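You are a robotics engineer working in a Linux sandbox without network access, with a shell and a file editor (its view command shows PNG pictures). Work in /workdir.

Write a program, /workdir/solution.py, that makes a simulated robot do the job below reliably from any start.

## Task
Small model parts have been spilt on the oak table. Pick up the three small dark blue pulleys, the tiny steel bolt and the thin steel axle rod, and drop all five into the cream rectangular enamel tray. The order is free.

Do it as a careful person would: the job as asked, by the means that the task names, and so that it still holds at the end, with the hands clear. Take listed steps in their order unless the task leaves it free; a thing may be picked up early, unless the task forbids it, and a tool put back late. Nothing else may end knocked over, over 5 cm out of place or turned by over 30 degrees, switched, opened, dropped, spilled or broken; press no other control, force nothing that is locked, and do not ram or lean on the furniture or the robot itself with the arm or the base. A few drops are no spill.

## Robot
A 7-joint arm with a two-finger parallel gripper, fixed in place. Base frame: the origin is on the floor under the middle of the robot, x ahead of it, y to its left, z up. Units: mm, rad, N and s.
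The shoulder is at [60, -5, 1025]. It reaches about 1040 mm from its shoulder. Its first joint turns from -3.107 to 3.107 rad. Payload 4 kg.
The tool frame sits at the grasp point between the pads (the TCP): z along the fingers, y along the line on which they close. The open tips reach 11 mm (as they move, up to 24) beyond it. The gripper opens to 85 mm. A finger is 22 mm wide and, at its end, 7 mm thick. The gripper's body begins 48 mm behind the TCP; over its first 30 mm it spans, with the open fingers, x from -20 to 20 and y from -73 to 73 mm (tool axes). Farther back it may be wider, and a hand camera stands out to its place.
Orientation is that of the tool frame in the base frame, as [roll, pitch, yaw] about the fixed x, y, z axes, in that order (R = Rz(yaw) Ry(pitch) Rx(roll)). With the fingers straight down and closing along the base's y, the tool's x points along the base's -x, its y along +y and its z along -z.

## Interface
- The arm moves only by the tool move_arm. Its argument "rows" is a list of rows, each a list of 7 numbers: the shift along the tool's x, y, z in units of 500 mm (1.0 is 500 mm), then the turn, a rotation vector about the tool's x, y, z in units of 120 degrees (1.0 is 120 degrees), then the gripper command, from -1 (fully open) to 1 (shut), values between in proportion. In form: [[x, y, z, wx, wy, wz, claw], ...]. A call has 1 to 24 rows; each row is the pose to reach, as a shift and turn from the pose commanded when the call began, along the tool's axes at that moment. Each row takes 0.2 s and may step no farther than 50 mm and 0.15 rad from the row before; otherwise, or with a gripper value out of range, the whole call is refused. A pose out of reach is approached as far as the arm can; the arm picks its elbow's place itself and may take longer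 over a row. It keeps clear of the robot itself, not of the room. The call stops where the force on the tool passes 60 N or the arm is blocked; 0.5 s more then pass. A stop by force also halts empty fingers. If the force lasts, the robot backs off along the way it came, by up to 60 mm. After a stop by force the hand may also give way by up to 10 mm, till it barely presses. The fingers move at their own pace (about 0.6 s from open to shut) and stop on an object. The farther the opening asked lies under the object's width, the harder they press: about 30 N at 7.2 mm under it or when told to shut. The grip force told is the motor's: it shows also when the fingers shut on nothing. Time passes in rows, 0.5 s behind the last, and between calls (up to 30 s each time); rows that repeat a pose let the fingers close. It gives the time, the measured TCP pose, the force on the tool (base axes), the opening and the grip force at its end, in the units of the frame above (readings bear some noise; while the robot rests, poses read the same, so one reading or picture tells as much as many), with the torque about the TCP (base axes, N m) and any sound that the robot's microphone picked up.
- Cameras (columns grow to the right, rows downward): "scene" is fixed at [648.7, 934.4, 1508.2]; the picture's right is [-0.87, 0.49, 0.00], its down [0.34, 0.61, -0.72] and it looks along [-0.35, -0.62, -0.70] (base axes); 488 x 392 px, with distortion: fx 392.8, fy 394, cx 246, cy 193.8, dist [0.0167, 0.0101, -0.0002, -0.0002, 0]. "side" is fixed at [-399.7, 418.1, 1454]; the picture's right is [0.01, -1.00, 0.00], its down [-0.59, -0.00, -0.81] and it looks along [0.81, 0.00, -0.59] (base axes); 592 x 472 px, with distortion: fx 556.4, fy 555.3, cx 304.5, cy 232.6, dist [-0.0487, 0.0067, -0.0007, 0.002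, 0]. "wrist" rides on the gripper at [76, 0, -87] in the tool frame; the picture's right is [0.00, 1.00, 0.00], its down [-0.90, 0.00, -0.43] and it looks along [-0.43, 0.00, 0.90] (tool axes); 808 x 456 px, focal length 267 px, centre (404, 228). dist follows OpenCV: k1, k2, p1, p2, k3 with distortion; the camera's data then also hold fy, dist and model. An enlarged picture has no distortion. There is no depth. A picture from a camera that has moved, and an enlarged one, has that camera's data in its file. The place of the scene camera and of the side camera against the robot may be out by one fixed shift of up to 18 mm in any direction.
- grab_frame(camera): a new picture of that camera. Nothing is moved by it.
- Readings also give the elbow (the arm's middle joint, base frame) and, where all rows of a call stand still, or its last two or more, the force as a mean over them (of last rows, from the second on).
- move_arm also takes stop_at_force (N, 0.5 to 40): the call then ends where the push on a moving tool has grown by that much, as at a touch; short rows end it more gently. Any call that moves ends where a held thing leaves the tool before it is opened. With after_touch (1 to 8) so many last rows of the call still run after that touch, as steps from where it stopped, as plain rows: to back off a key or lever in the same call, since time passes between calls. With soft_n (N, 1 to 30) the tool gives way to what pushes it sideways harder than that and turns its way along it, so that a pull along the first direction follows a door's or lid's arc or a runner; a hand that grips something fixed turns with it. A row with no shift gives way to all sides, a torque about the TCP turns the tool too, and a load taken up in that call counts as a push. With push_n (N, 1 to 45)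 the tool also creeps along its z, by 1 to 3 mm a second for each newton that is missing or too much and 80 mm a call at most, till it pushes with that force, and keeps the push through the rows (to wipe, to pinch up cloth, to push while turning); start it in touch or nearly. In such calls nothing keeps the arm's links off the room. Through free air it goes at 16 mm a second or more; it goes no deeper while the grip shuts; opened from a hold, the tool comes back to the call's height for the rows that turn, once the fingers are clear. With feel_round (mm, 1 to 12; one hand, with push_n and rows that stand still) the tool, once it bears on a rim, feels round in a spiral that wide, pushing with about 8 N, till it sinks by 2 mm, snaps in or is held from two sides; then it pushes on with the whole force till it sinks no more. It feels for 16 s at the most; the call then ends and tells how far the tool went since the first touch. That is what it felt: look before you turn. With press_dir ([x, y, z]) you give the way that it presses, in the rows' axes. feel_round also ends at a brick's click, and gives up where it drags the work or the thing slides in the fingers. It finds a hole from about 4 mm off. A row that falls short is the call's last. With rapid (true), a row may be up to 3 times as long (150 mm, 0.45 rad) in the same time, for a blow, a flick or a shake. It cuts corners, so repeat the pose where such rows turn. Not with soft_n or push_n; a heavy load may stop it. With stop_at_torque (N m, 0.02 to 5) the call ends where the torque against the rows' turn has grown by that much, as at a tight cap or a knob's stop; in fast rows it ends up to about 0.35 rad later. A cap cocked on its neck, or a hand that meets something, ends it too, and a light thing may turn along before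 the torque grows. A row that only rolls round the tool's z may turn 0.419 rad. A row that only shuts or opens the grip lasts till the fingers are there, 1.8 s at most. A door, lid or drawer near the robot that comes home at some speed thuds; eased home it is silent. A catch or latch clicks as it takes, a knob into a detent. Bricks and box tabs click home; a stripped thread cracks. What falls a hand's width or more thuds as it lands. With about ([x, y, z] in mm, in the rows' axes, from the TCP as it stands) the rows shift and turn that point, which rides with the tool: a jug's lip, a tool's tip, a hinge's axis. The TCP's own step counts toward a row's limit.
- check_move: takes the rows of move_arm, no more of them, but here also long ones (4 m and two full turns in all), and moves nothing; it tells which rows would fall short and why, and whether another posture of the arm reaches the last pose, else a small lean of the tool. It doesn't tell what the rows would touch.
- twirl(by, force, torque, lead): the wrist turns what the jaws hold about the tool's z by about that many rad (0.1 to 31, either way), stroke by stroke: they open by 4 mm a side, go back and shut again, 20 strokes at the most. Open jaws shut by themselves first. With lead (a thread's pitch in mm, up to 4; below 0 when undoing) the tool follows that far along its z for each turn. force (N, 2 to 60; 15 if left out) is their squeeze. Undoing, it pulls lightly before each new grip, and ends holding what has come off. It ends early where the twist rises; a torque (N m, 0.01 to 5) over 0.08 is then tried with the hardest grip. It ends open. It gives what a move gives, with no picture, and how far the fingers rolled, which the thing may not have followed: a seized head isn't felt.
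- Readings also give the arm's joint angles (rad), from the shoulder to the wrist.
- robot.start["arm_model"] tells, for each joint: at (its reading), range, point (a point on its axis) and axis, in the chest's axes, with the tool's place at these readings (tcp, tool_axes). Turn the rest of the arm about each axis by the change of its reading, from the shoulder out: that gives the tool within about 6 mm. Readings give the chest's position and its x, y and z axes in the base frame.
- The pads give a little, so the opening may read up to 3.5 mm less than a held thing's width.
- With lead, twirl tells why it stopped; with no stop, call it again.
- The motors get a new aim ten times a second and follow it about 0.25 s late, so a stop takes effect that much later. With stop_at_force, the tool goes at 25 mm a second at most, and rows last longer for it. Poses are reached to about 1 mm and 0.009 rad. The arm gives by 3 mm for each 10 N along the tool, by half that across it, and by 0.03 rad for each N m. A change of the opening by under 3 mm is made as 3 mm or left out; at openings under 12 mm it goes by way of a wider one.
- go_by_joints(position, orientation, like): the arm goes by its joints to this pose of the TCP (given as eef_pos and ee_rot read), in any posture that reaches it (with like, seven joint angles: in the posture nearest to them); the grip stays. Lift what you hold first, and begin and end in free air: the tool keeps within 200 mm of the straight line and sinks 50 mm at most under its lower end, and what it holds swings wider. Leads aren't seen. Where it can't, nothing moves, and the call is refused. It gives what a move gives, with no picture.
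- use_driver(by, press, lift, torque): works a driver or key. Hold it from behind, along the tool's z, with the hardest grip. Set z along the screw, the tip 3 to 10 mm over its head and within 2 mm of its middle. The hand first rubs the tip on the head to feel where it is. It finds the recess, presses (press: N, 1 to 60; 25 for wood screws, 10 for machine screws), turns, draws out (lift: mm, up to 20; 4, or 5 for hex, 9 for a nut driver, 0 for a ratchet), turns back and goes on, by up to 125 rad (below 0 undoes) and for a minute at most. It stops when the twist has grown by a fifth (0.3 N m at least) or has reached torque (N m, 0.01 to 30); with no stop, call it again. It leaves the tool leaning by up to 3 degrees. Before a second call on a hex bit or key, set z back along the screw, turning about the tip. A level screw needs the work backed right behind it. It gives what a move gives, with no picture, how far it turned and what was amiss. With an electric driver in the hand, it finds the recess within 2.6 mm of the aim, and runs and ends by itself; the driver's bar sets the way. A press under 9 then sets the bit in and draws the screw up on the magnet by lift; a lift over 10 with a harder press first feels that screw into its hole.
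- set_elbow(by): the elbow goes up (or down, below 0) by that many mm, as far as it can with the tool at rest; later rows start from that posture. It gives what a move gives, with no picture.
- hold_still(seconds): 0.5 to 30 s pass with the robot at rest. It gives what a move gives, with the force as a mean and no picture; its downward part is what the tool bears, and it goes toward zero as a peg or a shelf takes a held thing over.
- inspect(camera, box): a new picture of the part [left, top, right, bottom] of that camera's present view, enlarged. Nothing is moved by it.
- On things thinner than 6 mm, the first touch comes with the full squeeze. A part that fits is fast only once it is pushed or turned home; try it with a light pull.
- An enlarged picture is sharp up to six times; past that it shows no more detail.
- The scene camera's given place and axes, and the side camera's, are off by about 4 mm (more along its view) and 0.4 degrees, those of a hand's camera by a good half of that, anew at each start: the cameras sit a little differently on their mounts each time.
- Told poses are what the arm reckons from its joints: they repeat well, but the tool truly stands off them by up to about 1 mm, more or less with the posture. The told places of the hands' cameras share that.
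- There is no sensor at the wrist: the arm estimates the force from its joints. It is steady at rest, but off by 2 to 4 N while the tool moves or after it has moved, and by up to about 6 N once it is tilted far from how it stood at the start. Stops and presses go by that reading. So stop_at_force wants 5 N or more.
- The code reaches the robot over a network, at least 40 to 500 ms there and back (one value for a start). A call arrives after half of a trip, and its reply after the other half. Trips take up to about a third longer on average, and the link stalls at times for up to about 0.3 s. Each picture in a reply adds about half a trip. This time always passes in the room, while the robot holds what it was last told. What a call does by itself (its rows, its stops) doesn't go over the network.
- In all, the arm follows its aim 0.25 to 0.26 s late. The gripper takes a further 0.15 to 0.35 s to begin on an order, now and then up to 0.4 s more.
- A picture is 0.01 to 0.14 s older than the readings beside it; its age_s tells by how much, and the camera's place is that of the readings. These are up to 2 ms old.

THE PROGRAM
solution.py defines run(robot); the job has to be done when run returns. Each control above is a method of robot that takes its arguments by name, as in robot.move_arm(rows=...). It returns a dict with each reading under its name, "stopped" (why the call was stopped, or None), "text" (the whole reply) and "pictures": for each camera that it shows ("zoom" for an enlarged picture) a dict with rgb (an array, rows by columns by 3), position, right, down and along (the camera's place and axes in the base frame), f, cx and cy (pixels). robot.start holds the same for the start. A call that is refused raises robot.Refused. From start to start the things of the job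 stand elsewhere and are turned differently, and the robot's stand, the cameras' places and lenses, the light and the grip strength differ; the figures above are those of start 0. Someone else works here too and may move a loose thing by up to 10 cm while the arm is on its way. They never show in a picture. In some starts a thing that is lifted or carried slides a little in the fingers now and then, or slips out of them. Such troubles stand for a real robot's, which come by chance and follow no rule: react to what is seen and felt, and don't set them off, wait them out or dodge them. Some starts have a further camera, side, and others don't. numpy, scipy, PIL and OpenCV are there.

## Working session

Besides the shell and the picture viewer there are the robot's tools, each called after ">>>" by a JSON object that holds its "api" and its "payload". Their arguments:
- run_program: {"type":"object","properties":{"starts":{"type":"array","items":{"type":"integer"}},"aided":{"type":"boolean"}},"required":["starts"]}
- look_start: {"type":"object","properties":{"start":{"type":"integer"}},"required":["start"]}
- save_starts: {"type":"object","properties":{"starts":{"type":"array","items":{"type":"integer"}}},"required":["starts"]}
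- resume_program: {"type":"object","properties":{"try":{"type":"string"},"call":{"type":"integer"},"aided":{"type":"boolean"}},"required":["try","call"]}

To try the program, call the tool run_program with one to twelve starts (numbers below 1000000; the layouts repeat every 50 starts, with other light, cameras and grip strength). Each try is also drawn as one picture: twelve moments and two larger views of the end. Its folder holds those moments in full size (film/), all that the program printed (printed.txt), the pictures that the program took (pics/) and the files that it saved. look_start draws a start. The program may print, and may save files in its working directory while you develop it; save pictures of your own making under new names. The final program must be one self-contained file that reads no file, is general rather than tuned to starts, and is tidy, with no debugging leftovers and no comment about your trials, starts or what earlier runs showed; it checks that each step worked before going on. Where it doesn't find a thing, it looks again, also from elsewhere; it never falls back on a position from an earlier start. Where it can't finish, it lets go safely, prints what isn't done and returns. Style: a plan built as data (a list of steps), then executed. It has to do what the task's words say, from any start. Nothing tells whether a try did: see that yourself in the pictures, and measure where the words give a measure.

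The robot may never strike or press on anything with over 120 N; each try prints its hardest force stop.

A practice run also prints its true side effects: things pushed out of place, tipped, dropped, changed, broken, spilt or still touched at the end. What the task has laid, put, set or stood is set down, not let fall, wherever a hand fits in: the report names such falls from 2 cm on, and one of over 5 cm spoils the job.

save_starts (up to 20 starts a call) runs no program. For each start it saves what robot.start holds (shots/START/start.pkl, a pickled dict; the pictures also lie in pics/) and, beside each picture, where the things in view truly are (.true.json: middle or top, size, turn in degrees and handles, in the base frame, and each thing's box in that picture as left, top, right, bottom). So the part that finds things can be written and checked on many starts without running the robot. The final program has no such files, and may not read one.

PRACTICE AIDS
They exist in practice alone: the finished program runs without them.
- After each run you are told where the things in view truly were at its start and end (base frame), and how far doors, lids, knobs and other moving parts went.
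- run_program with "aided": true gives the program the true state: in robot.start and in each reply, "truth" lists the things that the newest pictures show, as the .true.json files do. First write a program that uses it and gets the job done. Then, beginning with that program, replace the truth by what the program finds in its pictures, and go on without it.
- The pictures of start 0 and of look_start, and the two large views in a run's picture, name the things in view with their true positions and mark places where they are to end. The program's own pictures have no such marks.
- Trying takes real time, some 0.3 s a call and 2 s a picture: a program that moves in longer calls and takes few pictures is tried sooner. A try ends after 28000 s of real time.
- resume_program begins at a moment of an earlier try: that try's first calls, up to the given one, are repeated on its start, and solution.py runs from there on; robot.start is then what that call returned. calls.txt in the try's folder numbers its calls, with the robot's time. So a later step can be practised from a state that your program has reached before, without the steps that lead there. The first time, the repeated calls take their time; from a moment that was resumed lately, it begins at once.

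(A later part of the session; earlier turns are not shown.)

View /workdir/v/a.png

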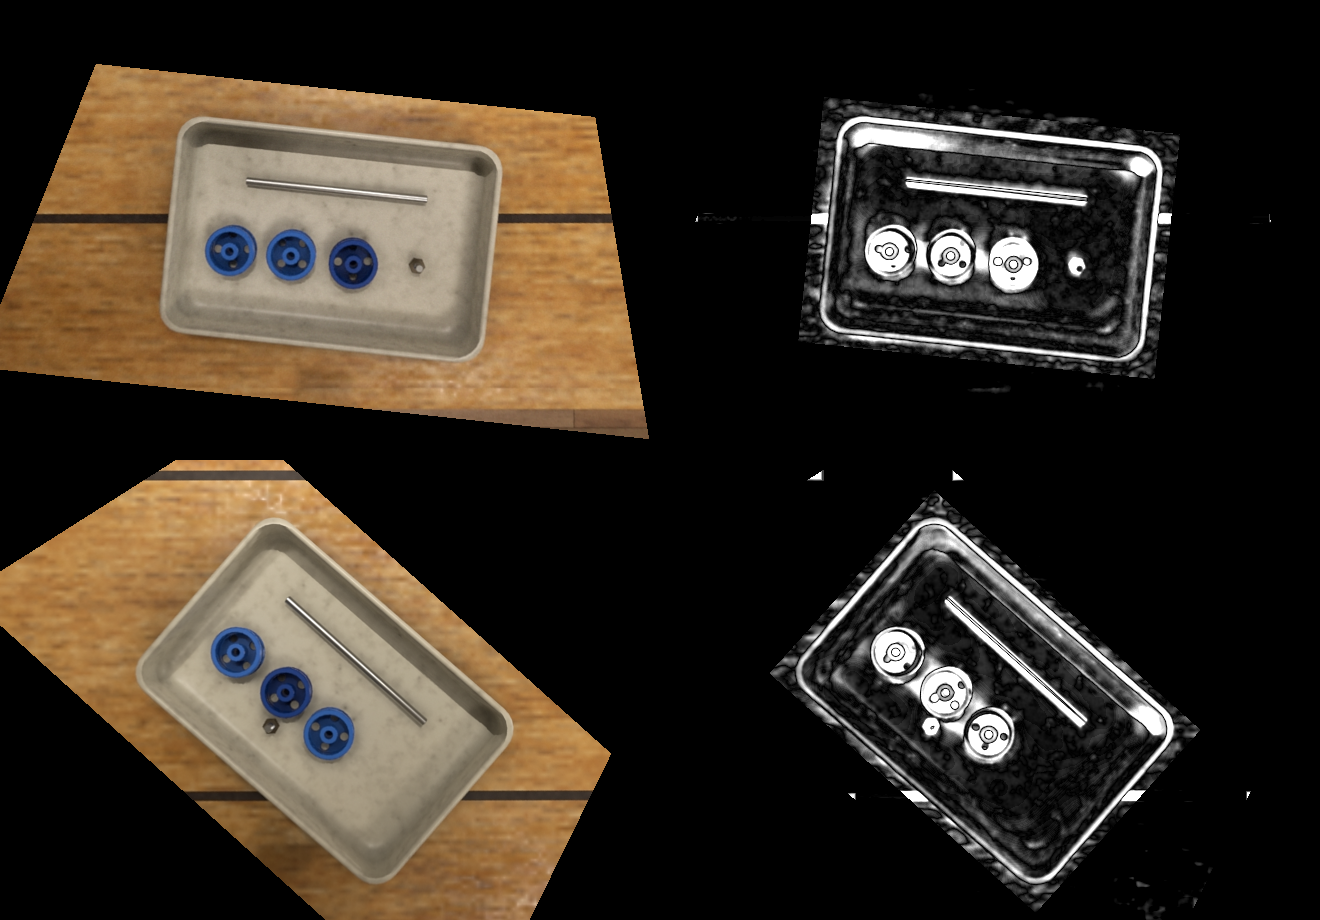

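```bash
cd /workdir && wc -l dev/main.py && sed -n 1,420p dev/main.py
```

```text
748 dev/main.py
"""Gather three pulleys, a bolt and an axle from the oak table into the enamel tray.

All things are found with the wrist camera, whose pictures are redrawn as maps of the table top.
Each part is looked at closely, gripped with the fingertips at the table, carried low and let go
just over the tray's floor. It counts as done only once it is seen lying in the tray.
Lengths are in mm, angles in rad and forces in N.
"""
from collections import namedtuple

import cv2
import numpy as np
from scipy import ndimage
from scipy.spatial.transform import Rotation

# The hand. Places are given from the middle of the fingertips, in the tool's axes.
TIP = 24.0
FULL_GAP = 85.0
PAD = 11.0
CAMERA = np.array([76.0, 0.0, -87.0 - TIP])
GAZE = np.array([-0.12, 0.0, 0.993])
FRAME = (808, 456)
FINGERS_BEGIN = 0.07
MOST_TURN = np.radians(120)

# Looking: the camera's distance, half the side of the map and the enlarged parts of the picture.
Lens = namedtuple("Lens", "distance half boxes")
CLOSE = Lens(235, 165, [[230, 34, 578, 230]])
WIDE = Lens(450, 260, [[279, 0, 529, 141], [279, 105, 529, 246]])
SCALE = 2.0
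SURE = 0.45
SAME = 15.0
REACH = 930.0
# Places for wide looks: along the table from the shoulder, and inward from the table's edge.
FIRST_SWEEP = [(along, 165) for along in (-480, -160, 160, 480)]
MORE_SWEEPS = [(along, 120) for along in (600, 320, 0, -320)] + [(along, 300) for along in (-400, -130, 130, 400)]

# The tray, and the heights of the fingertips over the table.
TRAY = np.array([150.0, 100.0])
RIM = 25.0
WALL = 9.0
RELEASE = 8.0
CARRY = 44.0
CLEAR = 110.0

# The parts: their size, the opening before the grip, the rise of the fingertips from the table, the
# widths of a proper hold, the shifts and the lean that a grip may have, and their places in the tray.
Part = namedtuple("Part", "length width opening rise held shifts lean places")
ROW = [(x, y) for y in (-12, 12) for x in (-46, -16, 14, 44)]
PARTS = {
    "pulley": Part(24, 24, 42, 2.5, (6, 27), (0, -6, 6), np.radians(40), ROW),
    "bolt": Part(10, 10, 24, 0, (2, 13), (0, -5, 5), np.radians(40), ROW),
    "axle": Part(90, 4, 17, -1, (2, 7), (0, -8, 8, -16, 16, -24, 24), np.radians(24), [(0, 22), (0, -22)]),
}

Grip = namedtuple("Grip", "point heading lean shift")


class Setback(Exception):
    """A check has failed; the step can be tried again."""


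class Missing(Exception):
    """A thing was not found from any viewpoint."""


def unit(angle):
    return np.array([np.cos(angle), np.sin(angle)])


def basis(angle):
    return np.array([unit(angle), unit(angle + np.pi / 2)])


def lattice(xs, ys):
    return np.stack(np.meshgrid(xs, ys), axis=-1)


def distance(a, b):
    return float(np.linalg.norm(np.subtract(a[:2], b[:2])))


def nearest_turn(angle, reference, period=2 * np.pi):
    return reference + (angle - reference + period / 2) % period - period / 2


class Table(namedtuple("Table", "height angle edge")):
    """The top's height, the direction in which it runs away from the robot, and where it begins."""

    @property
    def axes(self):
        return basis(self.angle - np.pi / 2)

    def depth(self, points):
        return points @ unit(self.angle) - self.edge


class Thing(namedtuple("Thing", "kind point angle score")):
    """A sighting of a part or of the tray."""

    def at(self, offsets):
        return self.point + np.asarray(offsets) @ basis(self.angle)

    def spine(self):
        part = PARTS[self.kind]
        return self.at(np.outer([-0.5, 0, 0.5], [part.length - part.width, 0]))

    def outside(self, points):
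        """How far points lie outside the thing's outline; below zero within it."""
        local = np.abs((points - self.point) @ basis(self.angle).T)
        if self.kind == "tray":
            return (local - TRAY / 2).max(axis=-1)
        part = PARTS[self.kind]
        return np.hypot(np.maximum(local[..., 0] - (part.length - part.width) / 2, 0), local[..., 1]) - part.width / 2


def distinct(things, apart):
    kept = []
    for thing in sorted(things, key=lambda thing: -thing.score):
        if all(thing.kind != other.kind or distance(thing.point, other.point) > apart for other in kept):
            kept.append(thing)
    return kept


# ---------------------------------------------------------------- moving

class Arm:
    """Moves the fingertips. A pose is [x, y, z, heading of the camera's side, tilt along x, tilt along y]."""

    def __init__(self, robot):
        self.robot, self.state, self.gap = robot, robot.start, FULL_GAP
        model = robot.start["arm_model"]
        joints = np.array(model["point"])
        self.shoulder = np.array(robot.start["chest position"]) + [*joints[0, :2], joints[1, 2]]
        self.stretch = np.linalg.norm(joints[3] - joints[1]) + np.linalg.norm(joints[5] - joints[3]) - 6
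        self.hand = np.linalg.norm(model["tcp"] - joints[5]) + TIP
        self.pose = self.measured(self.bearing(self.state["eef_pos"]) + self.state["joint angles"][6])

    @staticmethod
    def axes(pose):
        turn = Rotation.from_rotvec([pose[5], -pose[4], 0]) * Rotation.from_euler("z", pose[3])
        return turn.as_matrix() @ np.diag([1.0, -1.0, -1.0])

    @property
    def holding(self):
        return self.gap == 0 and self.state["finger_gap"] > 1.5

    def measured(self, heading):
        """The pose as read, with its heading counted nearest to the given one."""
        axes = Rotation.from_euler("xyz", self.state["ee_rot"]).as_matrix()
        fingers = axes[:, 2]
        tilt = fingers[:2] / np.sinc(np.arccos(min(1.0, -fingers[2])) / np.pi)
        side = Rotation.from_rotvec([-tilt[1], tilt[0], 0]).apply(axes[:, 0])
        heading = nearest_turn(np.arctan2(side[1], side[0]), heading)
        return np.array([*(self.state["eef_pos"] + TIP * fingers), heading, *tilt])

    def bearing(self, point):
        return np.arctan2(point[1] - self.shoulder[1], point[0] - self.shoulder[0])

    def facing(self, angle, point):
        """Of the two headings along a line, the one that points away from the robot."""
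        return nearest_turn(angle, self.bearing(point), np.pi)

    def least_tilt(self, tip, tilt, direction):
        """The tilt, grown along a direction till the arm is long enough to reach the tip."""
        tilts = tilt + np.outer(np.radians(np.arange(0, 50, 0.1)), direction)
        lean = np.linalg.norm(tilts, axis=1)
        fingers = np.column_stack([tilts * np.sinc(lean / np.pi)[:, None], -np.cos(lean)])
        span = np.linalg.norm(tip - self.hand * fingers - self.shoulder, axis=1)
        return tilts[np.argmax(span <= max(self.stretch, span.min()))]

    def reachable(self, pose):
        return np.array([*pose[:4], *self.least_tilt(pose[:3], pose[4:], unit(self.bearing(pose)))])

    def path(self, goal, step):
        count = max(1, int(np.ceil(np.linalg.norm(goal[:3] - self.pose[:3]) / step)))
        while True:
            poses = [self.pose] + [self.reachable(pose) for pose in np.linspace(self.pose, goal, count + 1)[1:]]
            turns = Rotation.from_matrix([self.axes(pose) for pose in poses])
            if (turns[:-1].inv() * turns[1:]).magnitude().max() < 0.14:
                return poses[1:]
            count += 1

    def row(self, pose):
        start, axes = self.axes(self.pose), self.axes(pose)
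        shift = pose[:3] - self.pose[:3] - TIP * (axes[:, 2] - start[:, 2])
        turn = Rotation.from_matrix(start.T @ axes).as_rotvec()
        return np.array([*(start.T @ shift / 500), *(turn / np.radians(120)), 1 - 2 * self.gap / FULL_GAP]).tolist()

    def move(self, point=None, height=None, heading=None, tilt=None, gap=None, step=45.0, settle=1, **guard):
        """Go straight to a pose, of which the parts not given stay. Tells whether the hand got there."""
        goal = self.pose.copy()
        for place, value in ((slice(0, 2), point), (2, height), (3, heading), (slice(4, 6), tilt)):
            if value is not None:
                goal[place] = value
        if gap is not None:
            self.gap = gap
        poses = self.path(goal, step)
        poses += poses[-1:] * settle
        for first in range(0, len(poses), 24):
            batch = poses[first:first + 24]
            self.state = self.robot.move_arm(rows=[self.row(pose) for pose in batch], **guard)
            reached = self.measured((self.pose[3] + batch[-1][3]) / 2)
            if self.state["stopped"] or np.linalg.norm(reached[:3] - batch[-1][:3]) > 8:
                self.pose = reached
                return False
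            self.pose = batch[-1] + 0.4 * (reached - batch[-1])
        return True

    def sink(self, height, step=2.0):
        """Go down gently, to the height at most. Tells whether a touch ended it."""
        self.move(height=height, step=step, settle=0, stop_at_force=6)
        return bool(self.state["stopped"])

    def unwind(self, point, height, tilt):
        """Go to a pose in the plain posture, with the elbow up and every joint far from its limits."""
        bearing = self.bearing(point)
        axes = self.axes([*point, height, bearing, *tilt])
        try:
            self.state = self.robot.go_by_joints(position=([*point, height] - TIP * axes[:, 2]).tolist(),
                                                 orientation=Rotation.from_matrix(axes).as_euler("xyz").tolist(),
                                                 like=[float(bearing), 0.2, 0, 1.5, 0, 1.1, 0])
            self.pose = self.measured(bearing)
        except self.robot.Refused:
            self.move(point, height, bearing, tilt)

    def aim(self, target, away, heading):
        """Bring the camera to look down on a target, from a given distance."""
        pose = np.array([*target, heading, 0, 0])
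        for _ in range(6):
            pose[:3] = target - self.axes(pose) @ (CAMERA + away * GAZE)
            pose = (pose + self.reachable(np.array([*pose[:4], 0, 0]))) / 2
        self.move(pose[:2], pose[2], heading, pose[4:], settle=2)


# ---------------------------------------------------------------- finding the table

def homography(picture, origin, across, along):
    """The mapping from a level plane, given by an origin and two axes, into the picture."""
    lens = np.array([[picture["f"], 0, picture["cx"] - 0.5], [0, picture["f"], picture["cy"] - 0.5], [0, 0, 1]])
    axes = np.array([picture["right"], picture["down"], picture["along"]])
    return lens @ axes @ np.column_stack([[*across, 0], [*along, 0], origin - picture["position"]])


def resample(layer, warp, size):
    return cv2.warpPerspective(layer, warp, size, flags=cv2.INTER_LINEAR | cv2.WARP_INVERSE_MAP)


def oak_mask(picture):
    rgb = cv2.GaussianBlur(picture["rgb"].astype(np.float32), (0, 0), 2)
    yellow = rgb[..., 1] - rgb[..., 2]
    mask = (yellow >= 0.62 * np.percentile(yellow, 93)).astype(np.uint8)
    return cv2.morphologyEx(mask, cv2.MORPH_OPEN, np.ones((5, 5))) > 0


def on_plane(picture, mask, height):
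    rows, cols = np.nonzero(mask)
    offsets = np.column_stack([cols + 0.5 - picture["cx"], rows + 0.5 - picture["cy"]]) / picture["f"]
    rays = picture["along"] + offsets @ np.array([picture["right"], picture["down"]])
    return picture["position"][:2] + rays[:, :2] * (picture["position"][2] - height) / np.maximum(-rays[:, 2:], 0.1)


def grain(picture):
    grey = np.log(picture["rgb"].astype(np.float32).mean(axis=2) + 10)
    return cv2.GaussianBlur(grey, (0, 0), 1) - cv2.GaussianBlur(grey, (0, 0), 5)


def measure_table(first, second):
    """The table as two pictures show it: its height by parallax, its direction by the planks' seams."""
    oak = oak_mask(first)
    top = cv2.morphologyEx(oak.astype(np.uint8), cv2.MORPH_CLOSE, np.ones((9, 9)))
    top[FRAME[1] // 2:] = 0
    top = cv2.erode(top, np.ones((9, 9))) > 0
    if top.sum() < 3000:
        return None
    near, far = grain(first), grain(second)

    def agreement(height):
        plane = np.array([0, 0, height]), [1, 0], [0, 1]
        warp = homography(second, *plane) @ np.linalg.inv(homography(first, *plane))
        return np.nan_to_num(np.corrcoef(near[top], resample(far, warp, FRAME)[top])[0, 1])

    height = max(first["position"][2] - np.arange(300, 700, 3), key=agreement)
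    height = max(height + np.arange(-3, 3, 0.5), key=agreement)
    if agreement(height) < 0.6:
        return None
    seams = on_plane(first, top & (near <= np.percentile(near[top], 3)), height)

    def sharpness(angle):
        depth = seams @ unit(angle)
        return (np.bincount(((depth - depth.min()) / 3).astype(int)) ** 2).sum()

    surface = on_plane(first, oak, height)
    x, y = np.median(surface, axis=0)
    angle = nearest_turn(max(np.radians(np.arange(0, 180, 0.1)), key=sharpness), np.arctan2(y, x), np.pi)
    counts, bounds = np.histogram(surface @ unit(angle), np.arange(0, 1200, 4))
    return Table(height, angle, bounds[np.argmax(counts > 0.35 * np.percentile(counts, 90))])


# ---------------------------------------------------------------- finding things on the table

def ring(inner, outer):
    span = np.arange(-int(outer * SCALE), int(outer * SCALE) + 1) / SCALE
    radius = np.hypot(span, span[:, None])
    kernel = ((radius >= inner) & (radius <= outer)).astype(np.float32)
    return kernel / kernel.sum()


def opened(layer, width, height):
    return cv2.morphologyEx(layer, cv2.MORPH_OPEN, np.ones((int(height * SCALE) | 1, int(width * SCALE) | 1)))


def inset(mask):
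    """How far each pixel lies within a mask, in pixels."""
    return cv2.distanceTransform(np.pad(mask.astype(np.uint8), 1), cv2.DIST_L2, 3)[1:-1, 1:-1]


def typical(values, percent, least):
    return max(least, float(np.percentile(values, percent))) if values.size else least


def peaks(score, least, apart):
    while score.max() > least:
        row, col = np.unravel_index(score.argmax(), score.shape)
        yield np.array([col, row], float), float(score[row, col])
        cv2.circle(score, (int(col), int(row)), int(apart * SCALE), 0, -1)


class View:
    """Pictures from one place, redrawn as a map of the table top whose rows run along the planks."""

    def __init__(self, pictures, table, middle, half):
        self.table, self.eye = table, pictures[0]["position"]
        self.axes = table.axes * [[1], [-1]] / SCALE
        size = int(2 * SCALE * half)
        self.origin = middle - size / 2 * self.axes.sum(axis=0)
        self.pixels = lattice(np.arange(size), np.arange(size))
        self.rgb, seen = self.stitch(pictures, size)
        self.room = inset(seen) / SCALE
        self.top = (self.room > 1) & (table.depth(self.point(self.pixels)) > 5)

        # Oak keeps its ratio of red to blue in shadow, and its surplus of red over blue in glare.
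        red, green, blue = cv2.split(cv2.GaussianBlur(self.rgb, (0, 0), 0.7))
        self.warmth, surplus = np.log((red + 12) / (blue + 12)), red - blue
        bare = np.maximum(self.warmth / typical(self.warmth[self.top], 80, 0.2),
                          surplus / typical(surplus[self.top], 80, 10))
        oak = self.top & (bare > 0.8)
        hue = (green - blue) / np.maximum(surplus, 20)
        brass = (hue - typical(hue[oak], 50, 0.1) - 0.1) / 0.06
        foreign = np.where(self.top, np.clip(np.maximum((0.8 - bare) / 0.4, brass), 0, 1), 1).astype(np.float32)
        seams = opened(cv2.dilate(foreign, np.ones((3, 1))), 130, 0)
        self.clutter = np.maximum(foreign - seams, opened(foreign, 0, 7)) * self.top
        self.light = green / typical(green[oak], 50, 10)
        self.marks = self.clutter

    def stitch(self, pictures, size):
        total, weight = np.zeros((size, size, 3), np.float32), np.zeros((size, size), np.float32)
        for picture in pictures:
            warp = homography(picture, np.array([*self.origin, self.table.height]), *self.axes)
            free = (np.indices(FRAME[::-1])[0] - picture["cy"]) / picture["f"] < FINGERS_BEGIN
            rgb = resample(picture["rgb"].astype(np.float32), warp, (size, size))
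            margin = resample(np.maximum(inset(free) - 1, 0), warp, (size, size))
            shared = (margin > 0) & (weight > 0)
            if shared.any():
                rgb *= (total[shared] / weight[shared, None]).mean(axis=0) / (rgb[shared].mean(axis=0) + 1e-6)
            total += rgb * margin[..., None]
            weight += margin
        return total / np.maximum(weight, 1e-6)[..., None], weight > 0

    def parallax(self, height):
        return 1 - height / (self.eye[2] - self.table.height)

    def point(self, pixels, height=0.0):
        return self.eye[:2] + (self.origin + pixels @ self.axes - self.eye[:2]) * self.parallax(height)

    def sample(self, layer, points, height=0.0):
        shown = self.eye[:2] + (points - self.eye[:2]) / self.parallax(height)
        pixels = (shown - self.origin) @ self.axes.T * SCALE ** 2
        return ndimage.map_coordinates(layer, [pixels[..., 1], pixels[..., 0]], order=1)

    def turned(self, layer, shrink, step):
        """The layer, shrunk and turned step by step, with the direction of its rows and the way back."""
        small = cv2.resize(layer, None, fx=1 / shrink, fy=1 / shrink, interpolation=cv2.INTER_AREA)
        for degrees in np.arange(0, 180, step):
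            turn = cv2.getRotationMatrix2D(((len(small) - 1) / 2,) * 2, float(degrees), 1)
            x, y = unit(np.radians(degrees)) @ self.axes
            back = cv2.invertAffineTransform(turn) * shrink + [0, 0, (shrink - 1) / 2]
            yield cv2.warpAffine(small, turn, small.shape[:2]), np.arctan2(y, x), back

    def trays(self):
        """Pale rectangles of the tray's size with oak around them; the score grows with the outline that fits."""
        pale = self.clutter * (self.light > 0.3)
        layers = np.dstack([pale, self.top - self.clutter, self.clutter]).astype(np.float32)
        sizes = [tuple(int(side) | 1 for side in TRAY / self.parallax(RIM) / 2 + grow) for grow in (-12, 0, 12)]
        found = []
        for turned, angle, back in self.turned(layers, 2 * SCALE, 2.0):
            core, body, apron = (cv2.boxFilter(turned, -1, size, normalize=False, borderType=cv2.BORDER_CONSTANT)
                                 for size in sizes)
            inner, outer = body - core, apron - body
            fit = inner[..., 0] + outer[..., 1] - 2 * (body[..., 1] + outer[..., 2])
            _, score, _, place = cv2.minMaxLoc(fit / (0.75 * (np.prod(sizes[2]) - np.prod(sizes[0]))))
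            if score > 0.25:
                found.append(Thing("tray", self.point(back @ [*place, 1], RIM), angle, score))
        return distinct(found, TRAY[1])

    def parts(self, tray):
        """All parts in view. In the tray, where there is no oak, steel shows by its brightness alone."""
        if tray is None:
            return self.pulleys() + self.bolts() + self.axles()
        light = np.log(self.light + 0.1) * 60 + 160
        ground = cv2.medianBlur(light.clip(0, 255).astype(np.uint8), int(20 * SCALE) | 1)
        contrast = np.minimum(np.abs(light - ground) / 18, 1) * (self.room > 1)
        zone = tray.outside(self.point(self.pixels, RIM)) < 5
        self.marks = np.where(zone, contrast, self.clutter).astype(np.float32)
        return self.pulleys() + [part for part in self.bolts() + self.axles() if not self.on_wall(tray, part.spine())]

    def on_wall(self, tray, points):
        """Whether points show only the tray's own wall and rim."""
        raised = self.eye[:2] + (points - self.eye[:2]) * self.parallax(RIM)
        return bool(np.all((tray.outside(points) > -WALL - 1) & (tray.outside(raised) < WALL)))
```

```bash
cd /workdir && sed -n 420,1100p dev/main.py
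```

```text
    def pulleys(self):
        """Blue discs."""
        blue = np.clip((-self.warmth - 0.1) / 0.15, 0, 1)
        score = (cv2.filter2D(blue, -1, ring(0, 12)) - cv2.filter2D(blue, -1, ring(13, 17))) * (self.room > 12)
        return [Thing("pulley", self.point(pixel, 5), 0.0, value) for pixel, value in peaks(score, SURE, 18)]

    def bolts(self):
        """Small spots with nothing close around them."""
        around = cv2.dilate(cv2.GaussianBlur(self.marks, (0, 0), 1.5 * SCALE), (ring(9, 10) > 0).astype(np.uint8))
        score = (cv2.filter2D(self.marks, -1, ring(0, 3.5)) - around) * (self.room > 10)
        found = []
        for pixel, value in peaks(score, 0.35, 10):
            points = self.point(pixel, 3) + lattice(*[np.arange(-6, 6.1, 0.5)] * 2).reshape(-1, 2)
            weights = self.sample(self.marks, points, 3) ** 2
            found.append(Thing("bolt", weights @ points / weights.sum(), 0.0, value))
        return found

    def axles(self):
        """Thin lines that show in the middle and near both ends, and no farther."""
        found = []
        for turned, angle, back in self.turned(self.marks, SCALE, 2.5):
            piece = cv2.blur(turned, (25, 3))
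            ridge = piece - np.maximum(np.roll(piece, 5, 0), np.roll(piece, -5, 0))
            line = np.minimum(ridge, np.minimum(np.roll(ridge, 28, 1), np.roll(ridge, -28, 1)))
            beyond = np.maximum(np.roll(ridge, 62, 1), np.roll(ridge, -62, 1))
            _, score, _, place = cv2.minMaxLoc(line - np.maximum(beyond, 0))
            if score > 0.3:
                found.append(self.straightened(Thing("axle", self.point(back @ [*place, 1], 2), angle, score)))
        return distinct([axle for axle in found if self.sample(self.room, axle.spine()).min() > 7], 2 * SAME)

    def straightened(self, axle):
        half = PARTS["axle"].length / 2
        xs, ys = np.arange(-60, 60.1, 0.5), np.arange(-4, 4.1, 0.5)
        strip = self.sample(self.marks, axle.at(lattice(xs, ys)), 2)
        ridge = strip[4:-4].mean(axis=0) - np.minimum(strip[0], strip[-1])
        shift = xs[np.convolve(ridge - 0.4 * np.median(ridge), np.abs(xs) < half, "same").argmax()]
        body = np.abs(xs - shift) < half - 3
        middles = ys @ strip / (strip.sum(axis=0) + 1e-6)
        slope, offset = np.polyfit(xs[body] - shift, middles[body], 1, w=np.maximum(ridge[body], 1e-3))
        return axle._replace(point=axle.at([shift, offset]), angle=axle.angle + slope)

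    def free_space(self, part):
        """A map of the distance to the nearest thing other than this part."""
        others = (opened(self.marks, 2, 2) > 0.6) & (part.outside(self.point(self.pixels, 3)) > 3)
        return inset(~others) / SCALE


# ---------------------------------------------------------------- the job

class Job:
    """What is known of the table, and the actions that the plan is made of."""

    def __init__(self, robot):
        self.robot, self.arm = robot, Arm(robot)
        self.table, self.felt = None, False
        self.tray, self.stowed = None, []
        self.swept, self.leads, self.tried = False, [], []
        self.turns = iter(np.radians([0, 40, -40, 90, -90]))

    def count(self, kind):
        return sum(part.kind == kind for part in self.stowed)

    # Looking

    def find_table(self):
        """Measure the table from two places, facing first where the start's picture shows oak."""
        arm, picture = self.arm, self.robot.start["pictures"]["wrist"]
        oak = on_plane(picture, oak_mask(picture), picture["position"][2] - 400)
        way = unit(arm.bearing(np.median(oak, axis=0) if len(oak) else arm.pose) + next(self.turns, 0))
        height, tilt, pictures = arm.shoulder[2] + 50, np.radians(20) * way, []
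        arm.unwind(arm.shoulder[:2] + 470 * way, height, tilt)
        for radius in (470, 550):
            arm.move(arm.shoulder[:2] + radius * way, height, tilt=tilt, settle=2)
            pictures.append(self.robot.grab_frame(camera="wrist")["pictures"]["wrist"])
        self.table = measure_table(*pictures)

    def station(self, along, inward):
        axes = self.table.axes
        return np.array([self.arm.shoulder[:2] @ axes[0] + along, self.table.edge + inward]) @ axes

    def look(self, point, heading, lens):
        """Look at a place. Gives the view and all things in it, and notes the loose ones as leads."""
        if self.arm.pose[2] < self.table.height + CARRY + 20:
            self.arm.move(height=self.table.height + CLEAR, settle=0)
        self.arm.aim([*point, self.table.height], lens.distance, heading)
        pictures = [self.robot.inspect(camera="wrist", box=box)["pictures"]["zoom"] for box in lens.boxes]
        view = View(pictures, self.table, point, lens.half)
        trays = view.trays()
        tray = trays[0] if trays and trays[0].score > SURE else self.tray
        things = [thing for thing in trays + view.parts(tray) if distance(thing.point, self.arm.shoulder) < REACH]
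        loose = [thing for thing in things if thing.kind == "tray" or not self.lies_in(tray, thing)]
        self.leads = distinct(loose + self.leads, SAME)
        return view, loose, things

    @staticmethod
    def lies_in(tray, part):
        return tray is not None and tray.outside(part.spine()).max() < -4

    def sweep(self):
        for place in FIRST_SWEEP:
            self.look(self.station(*place), self.table.angle, WIDE)
        self.swept = True

    def failures(self, thing):
        return [grip for grip in self.tried if distance(grip.point, thing.point) < 2 * SAME]

    def locate(self, kind):
        """Confirm a lead by a close look. Without one, look wider: where the last was lost, then everywhere."""
        places = [self.station(*place) for place in FIRST_SWEEP + MORE_SWEEPS]
        lost = []
        for _ in range(40):
            leads = [lead for lead in self.leads if lead.kind == kind]
            lead = max(leads, key=lambda lead: lead.score - 0.2 * len(self.failures(lead)), default=None)
            if lead is not None and (lead.score > SURE + 0.1 or not lost):
                angle = {"axle": lead.angle, "tray": lead.angle + np.pi / 2}.get(kind, self.arm.bearing(lead.point))
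                view, loose, things = self.look(lead.point, self.arm.facing(angle, lead.point), CLOSE)
                self.leads = [other for other in self.leads
                              if other.kind != kind or distance(other.point, lead.point) > SAME]
                for thing in loose:
                    if thing.kind == kind and thing.score > SURE and distance(thing.point, lead.point) <= SAME:
                        return thing, view, things
                if lead.score > SURE + 0.1:
                    lost = [lead.point]
            elif lost or places:
                self.look((lost or places).pop(0), self.table.angle, WIDE)
            else:
                break
        raise Missing(f"no {kind} was found")

    def check_tray(self):
        """Find the tray anew and note what lies in it."""
        if self.tray is not None:
            self.leads = [lead for lead in self.leads if lead.kind != "tray"] + [self.tray._replace(score=1.0)]
        tray, _, things = self.locate("tray")
        self.tray = tray._replace(angle=nearest_turn(tray.angle, (self.tray or tray).angle, np.pi))
        self.stowed = [thing for thing in things if thing.kind != "tray" and self.lies_in(tray, thing)]

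    def over_tray(self):
        """Whether the tray, as seen past the fingers from just above it, still stands where it stood."""
        picture = self.robot.grab_frame(camera="wrist")["pictures"]["wrist"]
        return any(distance(tray.point, self.tray.point) < 8 and abs(np.sin(tray.angle - self.tray.angle)) < 0.1
                   for tray in View([picture], self.table, self.tray.point, CLOSE.half).trays())

    # Choosing

    def grips(self, part):
        """The grips that the arm can reach with both fingertips level."""
        spec, bearing = PARTS[part.kind], self.arm.bearing(part.point)
        headings = bearing + np.radians(np.arange(-120, 121, 15))
        if part.kind == "axle":
            headings = self.arm.facing(part.angle, part.point) + np.array([0, -np.pi, np.pi])
        for heading in headings[np.abs(headings - bearing) <= MOST_TURN]:
            for shift in spec.shifts:
                tip = np.array([*(part.point + shift * unit(heading)), self.table.height + 20])
                tilt = self.arm.least_tilt(tip, 0, unit(self.arm.facing(heading, tip)))
                lean, roll = basis(heading) @ self.arm.least_tilt(tip, tilt, unit(bearing))
                if abs(lean) <= spec.lean and abs(roll) < 0.02:
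                    shift += 0 if part.kind == "axle" else 15 * lean
                    yield Grip(part.point + shift * unit(heading), heading, lean, shift)

    def choose_grip(self, part, view):
        """The grip with the most room for fingers and hand, the least lean, and unlike those that failed."""
        space, spec = view.free_space(part), PARTS[part.kind]
        fingers = lattice([-PAD, 0, PAD], np.outer([-1, 1], spec.opening / 2 + np.array([0, 4, 8, 12])).ravel())
        hand = lattice(np.arange(-20, 101, 10), np.arange(-60, 61, 10))

        def cost(grip):
            tips, body = (grip.point + shape @ basis(grip.heading) for shape in (fingers, hand))
            room = min(view.sample(space, tips).min(), self.table.depth(tips).min(),
                       np.abs(self.tray.outside(tips) + WALL / 2).min() - WALL / 2)
            covered = np.mean(view.sample(view.clutter, body) * (self.tray.outside(body) > WALL))
            alike = sum(np.exp(-(distance(grip.point, old.point) / 8) ** 2 - (2 * np.sin(grip.heading - old.heading)) ** 2)
                        for old in self.failures(part))
            awkward = 20 * abs(grip.lean) + 0.1 * abs(grip.shift) + abs(grip.heading - self.arm.bearing(part.point))
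            return 2 * max(0, 8 - room) + 15 * covered + 4 * alike + awkward

        return min(self.grips(part), key=cost, default=None)

    def choose_place(self, kind):
        """The first place in the tray where the part and the opening fingers have the most room."""
        spec = PARTS[kind]
        shape = np.vstack([lattice(np.linspace(-0.5, 0.5, 13) * spec.length, [0])[0],
                           lattice([-PAD, 0, PAD], np.linspace(-1, 1, 9) * (spec.width / 2 + 13)).reshape(-1, 2)])
        return self.tray.at(max(spec.places, key=lambda place: min(
            [1] + [other.outside(self.tray.at(place + shape)).min() for other in self.stowed])))

    # Handling

    def touch_table(self, point, heading, lean, gap):
        """Set the fingertips on the table, and give the height that was felt."""
        arm, height = self.arm, self.table.height
        if not arm.move(point, height + CARRY, heading, lean * unit(heading), gap):
            raise Setback("the hand did not get over the part")
        doubt = 8 if self.felt else 16
        if not arm.sink(height - doubt):
            raise Setback("the fingers did not meet the table")
        felt = arm.pose[2] - PAD * abs(np.sin(lean))
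        if felt > height + doubt:
            raise Setback("the fingers met something above the table")
        return felt

    def rake(self, part):
        """Draw a part that is too far off for a grip towards the robot, with the fingers behind it."""
        heading = self.arm.bearing(part.point)
        if part.kind == "axle":
            heading = self.arm.facing(part.angle + np.pi / 2, part.point)
        goal = part
        while self.table.depth(goal.point) > 45 and not any(abs(grip.lean) < 0.2 for grip in self.grips(goal)):
            goal = goal._replace(point=goal.point - 5 * unit(heading))
        behind = part.point + (PARTS[part.kind].width / 2 + PAD + 10) * unit(heading)
        tilt = self.arm.least_tilt([*behind, self.table.height + 20], 0, unit(heading))
        self.touch_table(behind, heading, np.linalg.norm(tilt), 30 if part.kind == "axle" else 0)
        self.arm.move(height=self.arm.pose[2] + 1, settle=0)
        self.arm.move(behind + goal.point - part.point - 10 * unit(heading), step=2, stop_at_force=8)
        self.leads.append(goal)

    def pick(self, part, grip):
        arm, spec = self.arm, PARTS[part.kind]
        self.tried.append(grip)
        felt = self.touch_table(grip.point, grip.heading, grip.lean, spec.opening)
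        arm.move(height=arm.pose[2] + spec.rise, settle=0)
        arm.move(gap=0, settle=3)
        if not spec.held[0] < arm.state["finger_gap"] < spec.held[1]:
            raise Setback(f"the fingers did not close on the {part.kind}")
        if self.tray.outside(grip.point) > 0:
            self.table, self.felt = self.table._replace(height=felt), True
        self.convey(grip.point, grip.heading, grip, step=10)

    def convey(self, point, heading, grip, step=30):
        """Carry low and with the grip's own lean, so that the part stays level."""
        arrived = self.arm.move(point, self.table.height + CARRY, heading, grip.lean * unit(heading), step=step)
        if not self.arm.holding:
            raise Setback("the part slipped from the fingers")
        if not arrived:
            raise Setback("the hand was stopped on its way")

    def deliver(self, kind, grip):
        """Take the held part to the tray, on a way well within the table's edge, and let it go there."""
        start, goal = self.arm.pose[:2].copy(), self.tray.point
        heading = self.arm.facing(self.tray.angle, goal)
        if distance(start, goal) > 150:
            for share in (0.25, 0.7):
                point = start + share * (goal - start)
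                depth = self.table.depth(point)
                point += (np.clip(depth, 90, 240) - depth) * self.table.axes[1]
                self.convey(point, grip.heading + share * (heading - grip.heading), grip)
        self.convey(goal, heading, grip)
        if not self.over_tray():
            self.check_tray()
            heading = self.arm.facing(self.tray.angle, self.tray.point)
        self.convey(self.choose_place(kind) + grip.shift * unit(heading), heading, grip)
        self.let_go(RELEASE)

    def let_go(self, height):
        """Lower what is held to a height over the table or till it touches, and open a little."""
        arm = self.arm
        if arm.holding:
            lowest = self.table.height + height + PAD * np.sin(np.linalg.norm(arm.pose[4:]))
            if arm.pose[2] > lowest:
                arm.sink(lowest, step=4)
        if arm.gap == 0:
            arm.move(gap=max(13, arm.state["finger_gap"] + 9), settle=3)

    def stow(self, kind):
        """One try to bring a part into the tray. After a setback the part is sought where the hand then is."""
        part, view, _ = self.locate(kind)
        grip = self.choose_grip(part, view)
        try:
            if grip is None:
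                return self.rake(part)
            self.pick(part, grip)
            self.deliver(kind, grip)
        except Setback as setback:
            print(f"{kind}: {setback}")
            self.let_go(1)
            self.leads.append(Thing(kind, self.arm.pose[:2].copy(), self.arm.pose[3], 1.0))
        if self.tray.outside(self.arm.pose[:2]) < 80:
            self.check_tray()

    def withdraw(self):
        if self.table is not None:
            self.let_go(1)
            self.arm.move(height=max(self.arm.pose[2], self.table.height + 2 * CLEAR))


# ---------------------------------------------------------------- the plan

Step = namedtuple("Step", "name action done tries vital")


def stowing(name, kind, number):
    return Step(f"put {name} into the tray", lambda job: job.stow(kind), lambda job: job.count(kind) >= number, 7, False)


PLAN = [
    Step("measure the table", Job.find_table, lambda job: job.table is not None, 5, True),
    Step("look the table over", Job.sweep, lambda job: job.swept, 1, True),
    Step("find the tray", Job.check_tray, lambda job: job.tray is not None, 1, True),
    stowing("the first pulley", "pulley", 1),
    stowing("the second pulley", "pulley", 2),
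    stowing("the third pulley", "pulley", 3),
    stowing("the bolt", "bolt", 1),
    stowing("the axle", "axle", 1),
]
ROUNDS = 2


def perform(job, step):
    """Repeat a step's action till its check holds. Tells whether it does."""
    try:
        for _ in range(step.tries):
            if step.done(job):
                break
            step.action(job)
    except (Missing, job.robot.Refused) as reason:
        print(f"{step.name}: {reason}")
        job.withdraw()
    return step.done(job)


def run(robot):
    job = Job(robot)
    for step in PLAN * ROUNDS:
        if not perform(job, step) and step.vital:
            break
    job.withdraw()
    undone = [step.name for step in PLAN if not step.done(job)]
    print("Not done: " + "; ".join(undone) if undone else "All five parts are seen lying in the tray.")
```

```bash
cd /workdir && cat dev/rv.py && cat dev/t5.py && cat dev/lastlook.py && ls runs 2>/dev/null | head -80; ls
```

```text
import sys,glob,json,os,functools; sys.path.insert(0,'/workdir/dev')
from main import *
from PIL import Image
def rpic(f):
    j=json.load(open(f[:-4]+'.json')); p={k:np.array(j[k],float) for k in ('position','right','down','along')}
    p.update(f=j['f'],cx=j['cx'],cy=j['cy'],rgb=np.array(Image.open(f).convert('RGB'))); return p
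def files(run): return [f for f in sorted(glob.glob(f'/workdir/runs/{run}/pics/*.png')) if not os.path.basename(f).startswith('000')]
@functools.cache
def rtable(run):
    c=f'/workdir/runs/{run}/table.json'
    if not os.path.exists(c): json.dump([float(x) for x in measure_table(*map(rpic,files(run)[:2]))],open(c,'w'))
    return Table(*json.load(open(c)))
def looks(run):
    fs=files(run)[2:]; i=0
    while i<len(fs):
        f=json.load(open(fs[i][:-4]+'.json'))['f']; n=2 if f>700 else 1
        yield int(os.path.basename(fs[i])[:3]),('wide' if n==2 else 'close' if f>400 else 'carry'),fs[i:i+n]; i+=n
def rview(run,n):
    _,tag,fs=[l for l in looks(run) if l[0]==n][0]; ps=list(map(rpic,fs)); p=ps[0]; t=rtable(run)
    if n>25: t=t._replace(height=759.5)
    g=p['along']*0.946-p['down']*0.324; c=(p['position']+g*(t.height-p['position'][2])/g[2])[:2]
    return View(ps,t,c,260 if tag=='wide' else 165)
def show(vs,out='/workdir/v/a.png'):
    f=lambda a: cv2.resize(np.clip(a,0,255).astype(np.uint8),(660,660),interpolation=cv2.INTER_AREA)
    Image.fromarray(np.vstack([np.hstack([f(v.rgb),f(np.dstack([v.marks*255]*3))])[100:560] for v in vs])).save(out)
if __name__=='__main__':
    vs=[]
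    for a in sys.argv[1:]:
        run,n=a.split(':'); v=rview(run,int(n)); tr=v.trays(); vs.append(v)
        for t in tr+v.parts(tr[0] if tr and tr[0].score>SURE else None): print(a,t.kind,t.point.round(),round(np.degrees(t.angle)),round(t.score,2))
    show(vs)
from views import *
import time,collections
from multiprocessing import Pool
def crop(v,p,txt,R):
    x,y=((v.eye[:2]+(p-v.eye[:2])/v.parallax(3)-v.origin)@v.axes.T*4).round().astype(int)
    im=cv2.getRectSubPix(v.rgb.clip(0,255).astype(np.uint8),(2*R,2*R),(float(x),float(y)))
    im=cv2.resize(im,(160,160),interpolation=cv2.INTER_CUBIC)
    for i,s in enumerate(txt): cv2.putText(im,s,(1,10+12*i),0,0.4,(255,255,255))
    return im
RR=dict(pulley=60,bolt=40,axle=120,tray=260)
def work(G):
    v=view(G); tr=[k for k in G['truth'] if 'tray' in k['name']]; out=[]
    trays=v.trays(); tray=trays[0] if trays and trays[0].score>SURE else (Thing('tray',np.array(tr[0]['centre'][:2]),np.radians(tr[0]['yaw']),1) if tr else None)
    carry=G['tag'].startswith('carry')
    found=trays+([] if carry else v.parts(tray)); name=G['id'].replace('start','')[1:]+G['tag'][:2]
    for kind in RR:
        if carry and kind!='tray': continue
        for k in [k for k in G['truth'] if kind in k['name']]:
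            c=np.array(k['centre'][:2]); m=[f for f in found if f.kind==kind and distance(f.point,c)<(8 if kind in('bolt','pulley') else 12)]
            pts=[c] if kind!='axle' else [c+s*45*unit(np.radians(k['yaw']+90)) for s in (-1,1)]
            full=all(v.sample(v.room,np.array(pts))>dict(pulley=15,bolt=13,axle=10,tray=0 if carry else 40)[kind])
            if m: found=[f for f in found if f is not m[0]]
            if full: out.append((kind+('_c' if carry else ''),'T',m[0].score if m else 0,crop(v,c,[name,'T %.2f'%(m[0].score if m else 0)],RR[kind]),distance(m[0].point,c) if m else 0))
    for f in found:
        if distance(f.point,[60,0])<REACH: out.append((f.kind,'F',-f.score,crop(v,f.point,[name,'F %.2f'%f.score],RR[f.kind]),0))
    return out
if __name__=='__main__':
    cv2.setNumThreads(1)
    Gs=[G for G in groups(sys.argv[1:]) if not(G['run'] in('009_start4','009_start5') and G['tag']!='tile')]
    t0=time.time(); O=sum(Pool(2).map(work,Gs),[]); print(len(Gs),time.time()-t0); rows=[]; z=np.zeros((160,160,3),np.uint8)
    for kind in [*RR,'tray_c']:
        x=[]
        for tf in 'TF':
            L=sorted([o for o in O if o[:2]==(kind,tf)],key=lambda o:o[2])
            print(kind,tf,len(L),np.abs(np.round([o[2] for o in L[:10]],2)),'worst err %.1f'%max([o[4] for o in L],default=0)); x+=([o[3] for o in L[:5]]+[z]*5)[:5]
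        rows.append(np.hstack(x))
    Image.fromarray(np.vstack(rows)).save('/workdir/v/a.png')
import sys,glob,json,os
from PIL import Image,ImageDraw
# montage of the close looks (f about 620) of a run
run=sys.argv[1]; lo=int(sys.argv[2]) if len(sys.argv)>2 else 0; hi=int(sys.argv[3]) if len(sys.argv)>3 else 999
ims=[]
for f in sorted(glob.glob(f'runs/{run}/pics/*.png')):
    n=int(os.path.basename(f)[:3]); j=json.load(open(f[:-4]+'.json'))
    if lo<=n<=hi and n>0 and j['f']<700:
        im=Image.open(f).convert('RGB').resize((533,301)); ImageDraw.Draw(im).text((3,3),str(n)); ims.append(im)
ims=ims[-12:]
M=Image.new('RGB',(1600,301*((len(ims)+2)//3)))
for k,im in enumerate(ims): M.paste(im,((k%3)*533,(k//3)*301))
M.save(sys.argv[4] if len(sys.argv)>4 else 'v/a.png')
003_start0
004_start2
005_start0
006_start0
007_start0
008_start1
008_start3
009_start10
009_start15
009_start19
009_start4
009_start5
009_start9
010_start11
010_start27
010_start4
010_start5
011_start0
011_start2
011_start3
012_start12
012_start13
012_start14
012_start16
012_start17
012_start6
012_start7
012_start8
dev
ls_starts.py
mont.py
pics
runs
shots
solution.py
start0
v
```

```bash
cd /workdir && python3 dev/rv.py 012_start14:131 012_start7:209; cat runs/012_start14/printed.txt; cat runs/012_start7/printed.txt
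```

```text
012_start14:131 tray [550. 259.] -51 1.09
012_start14:131 pulley [510. 287.] 0 0.93
012_start14:131 pulley [529. 264.] 0 0.93
012_start14:131 pulley [548. 240.] 0 0.92
012_start14:131 bolt [569. 217.] 0 0.79
012_start7:209 tray [350. 467.] -87 1.11
012_start7:209 pulley [334. 513.] 0 0.89
012_start7:209 pulley [338. 454.] 0 0.89
012_start7:209 pulley [337. 483.] 0 0.89
012_start7:209 axle [372. 468.] -87 0.7
put the axle into the tray: no axle was found
put the axle into the tray: no axle was found
Not done: put the axle into the tray
bolt: the part slipped from the fingers
put the bolt into the tray: no bolt was found
axle: the part slipped from the fingers
put the bolt into the tray: no bolt was found
Not done: put the bolt into the tray
```

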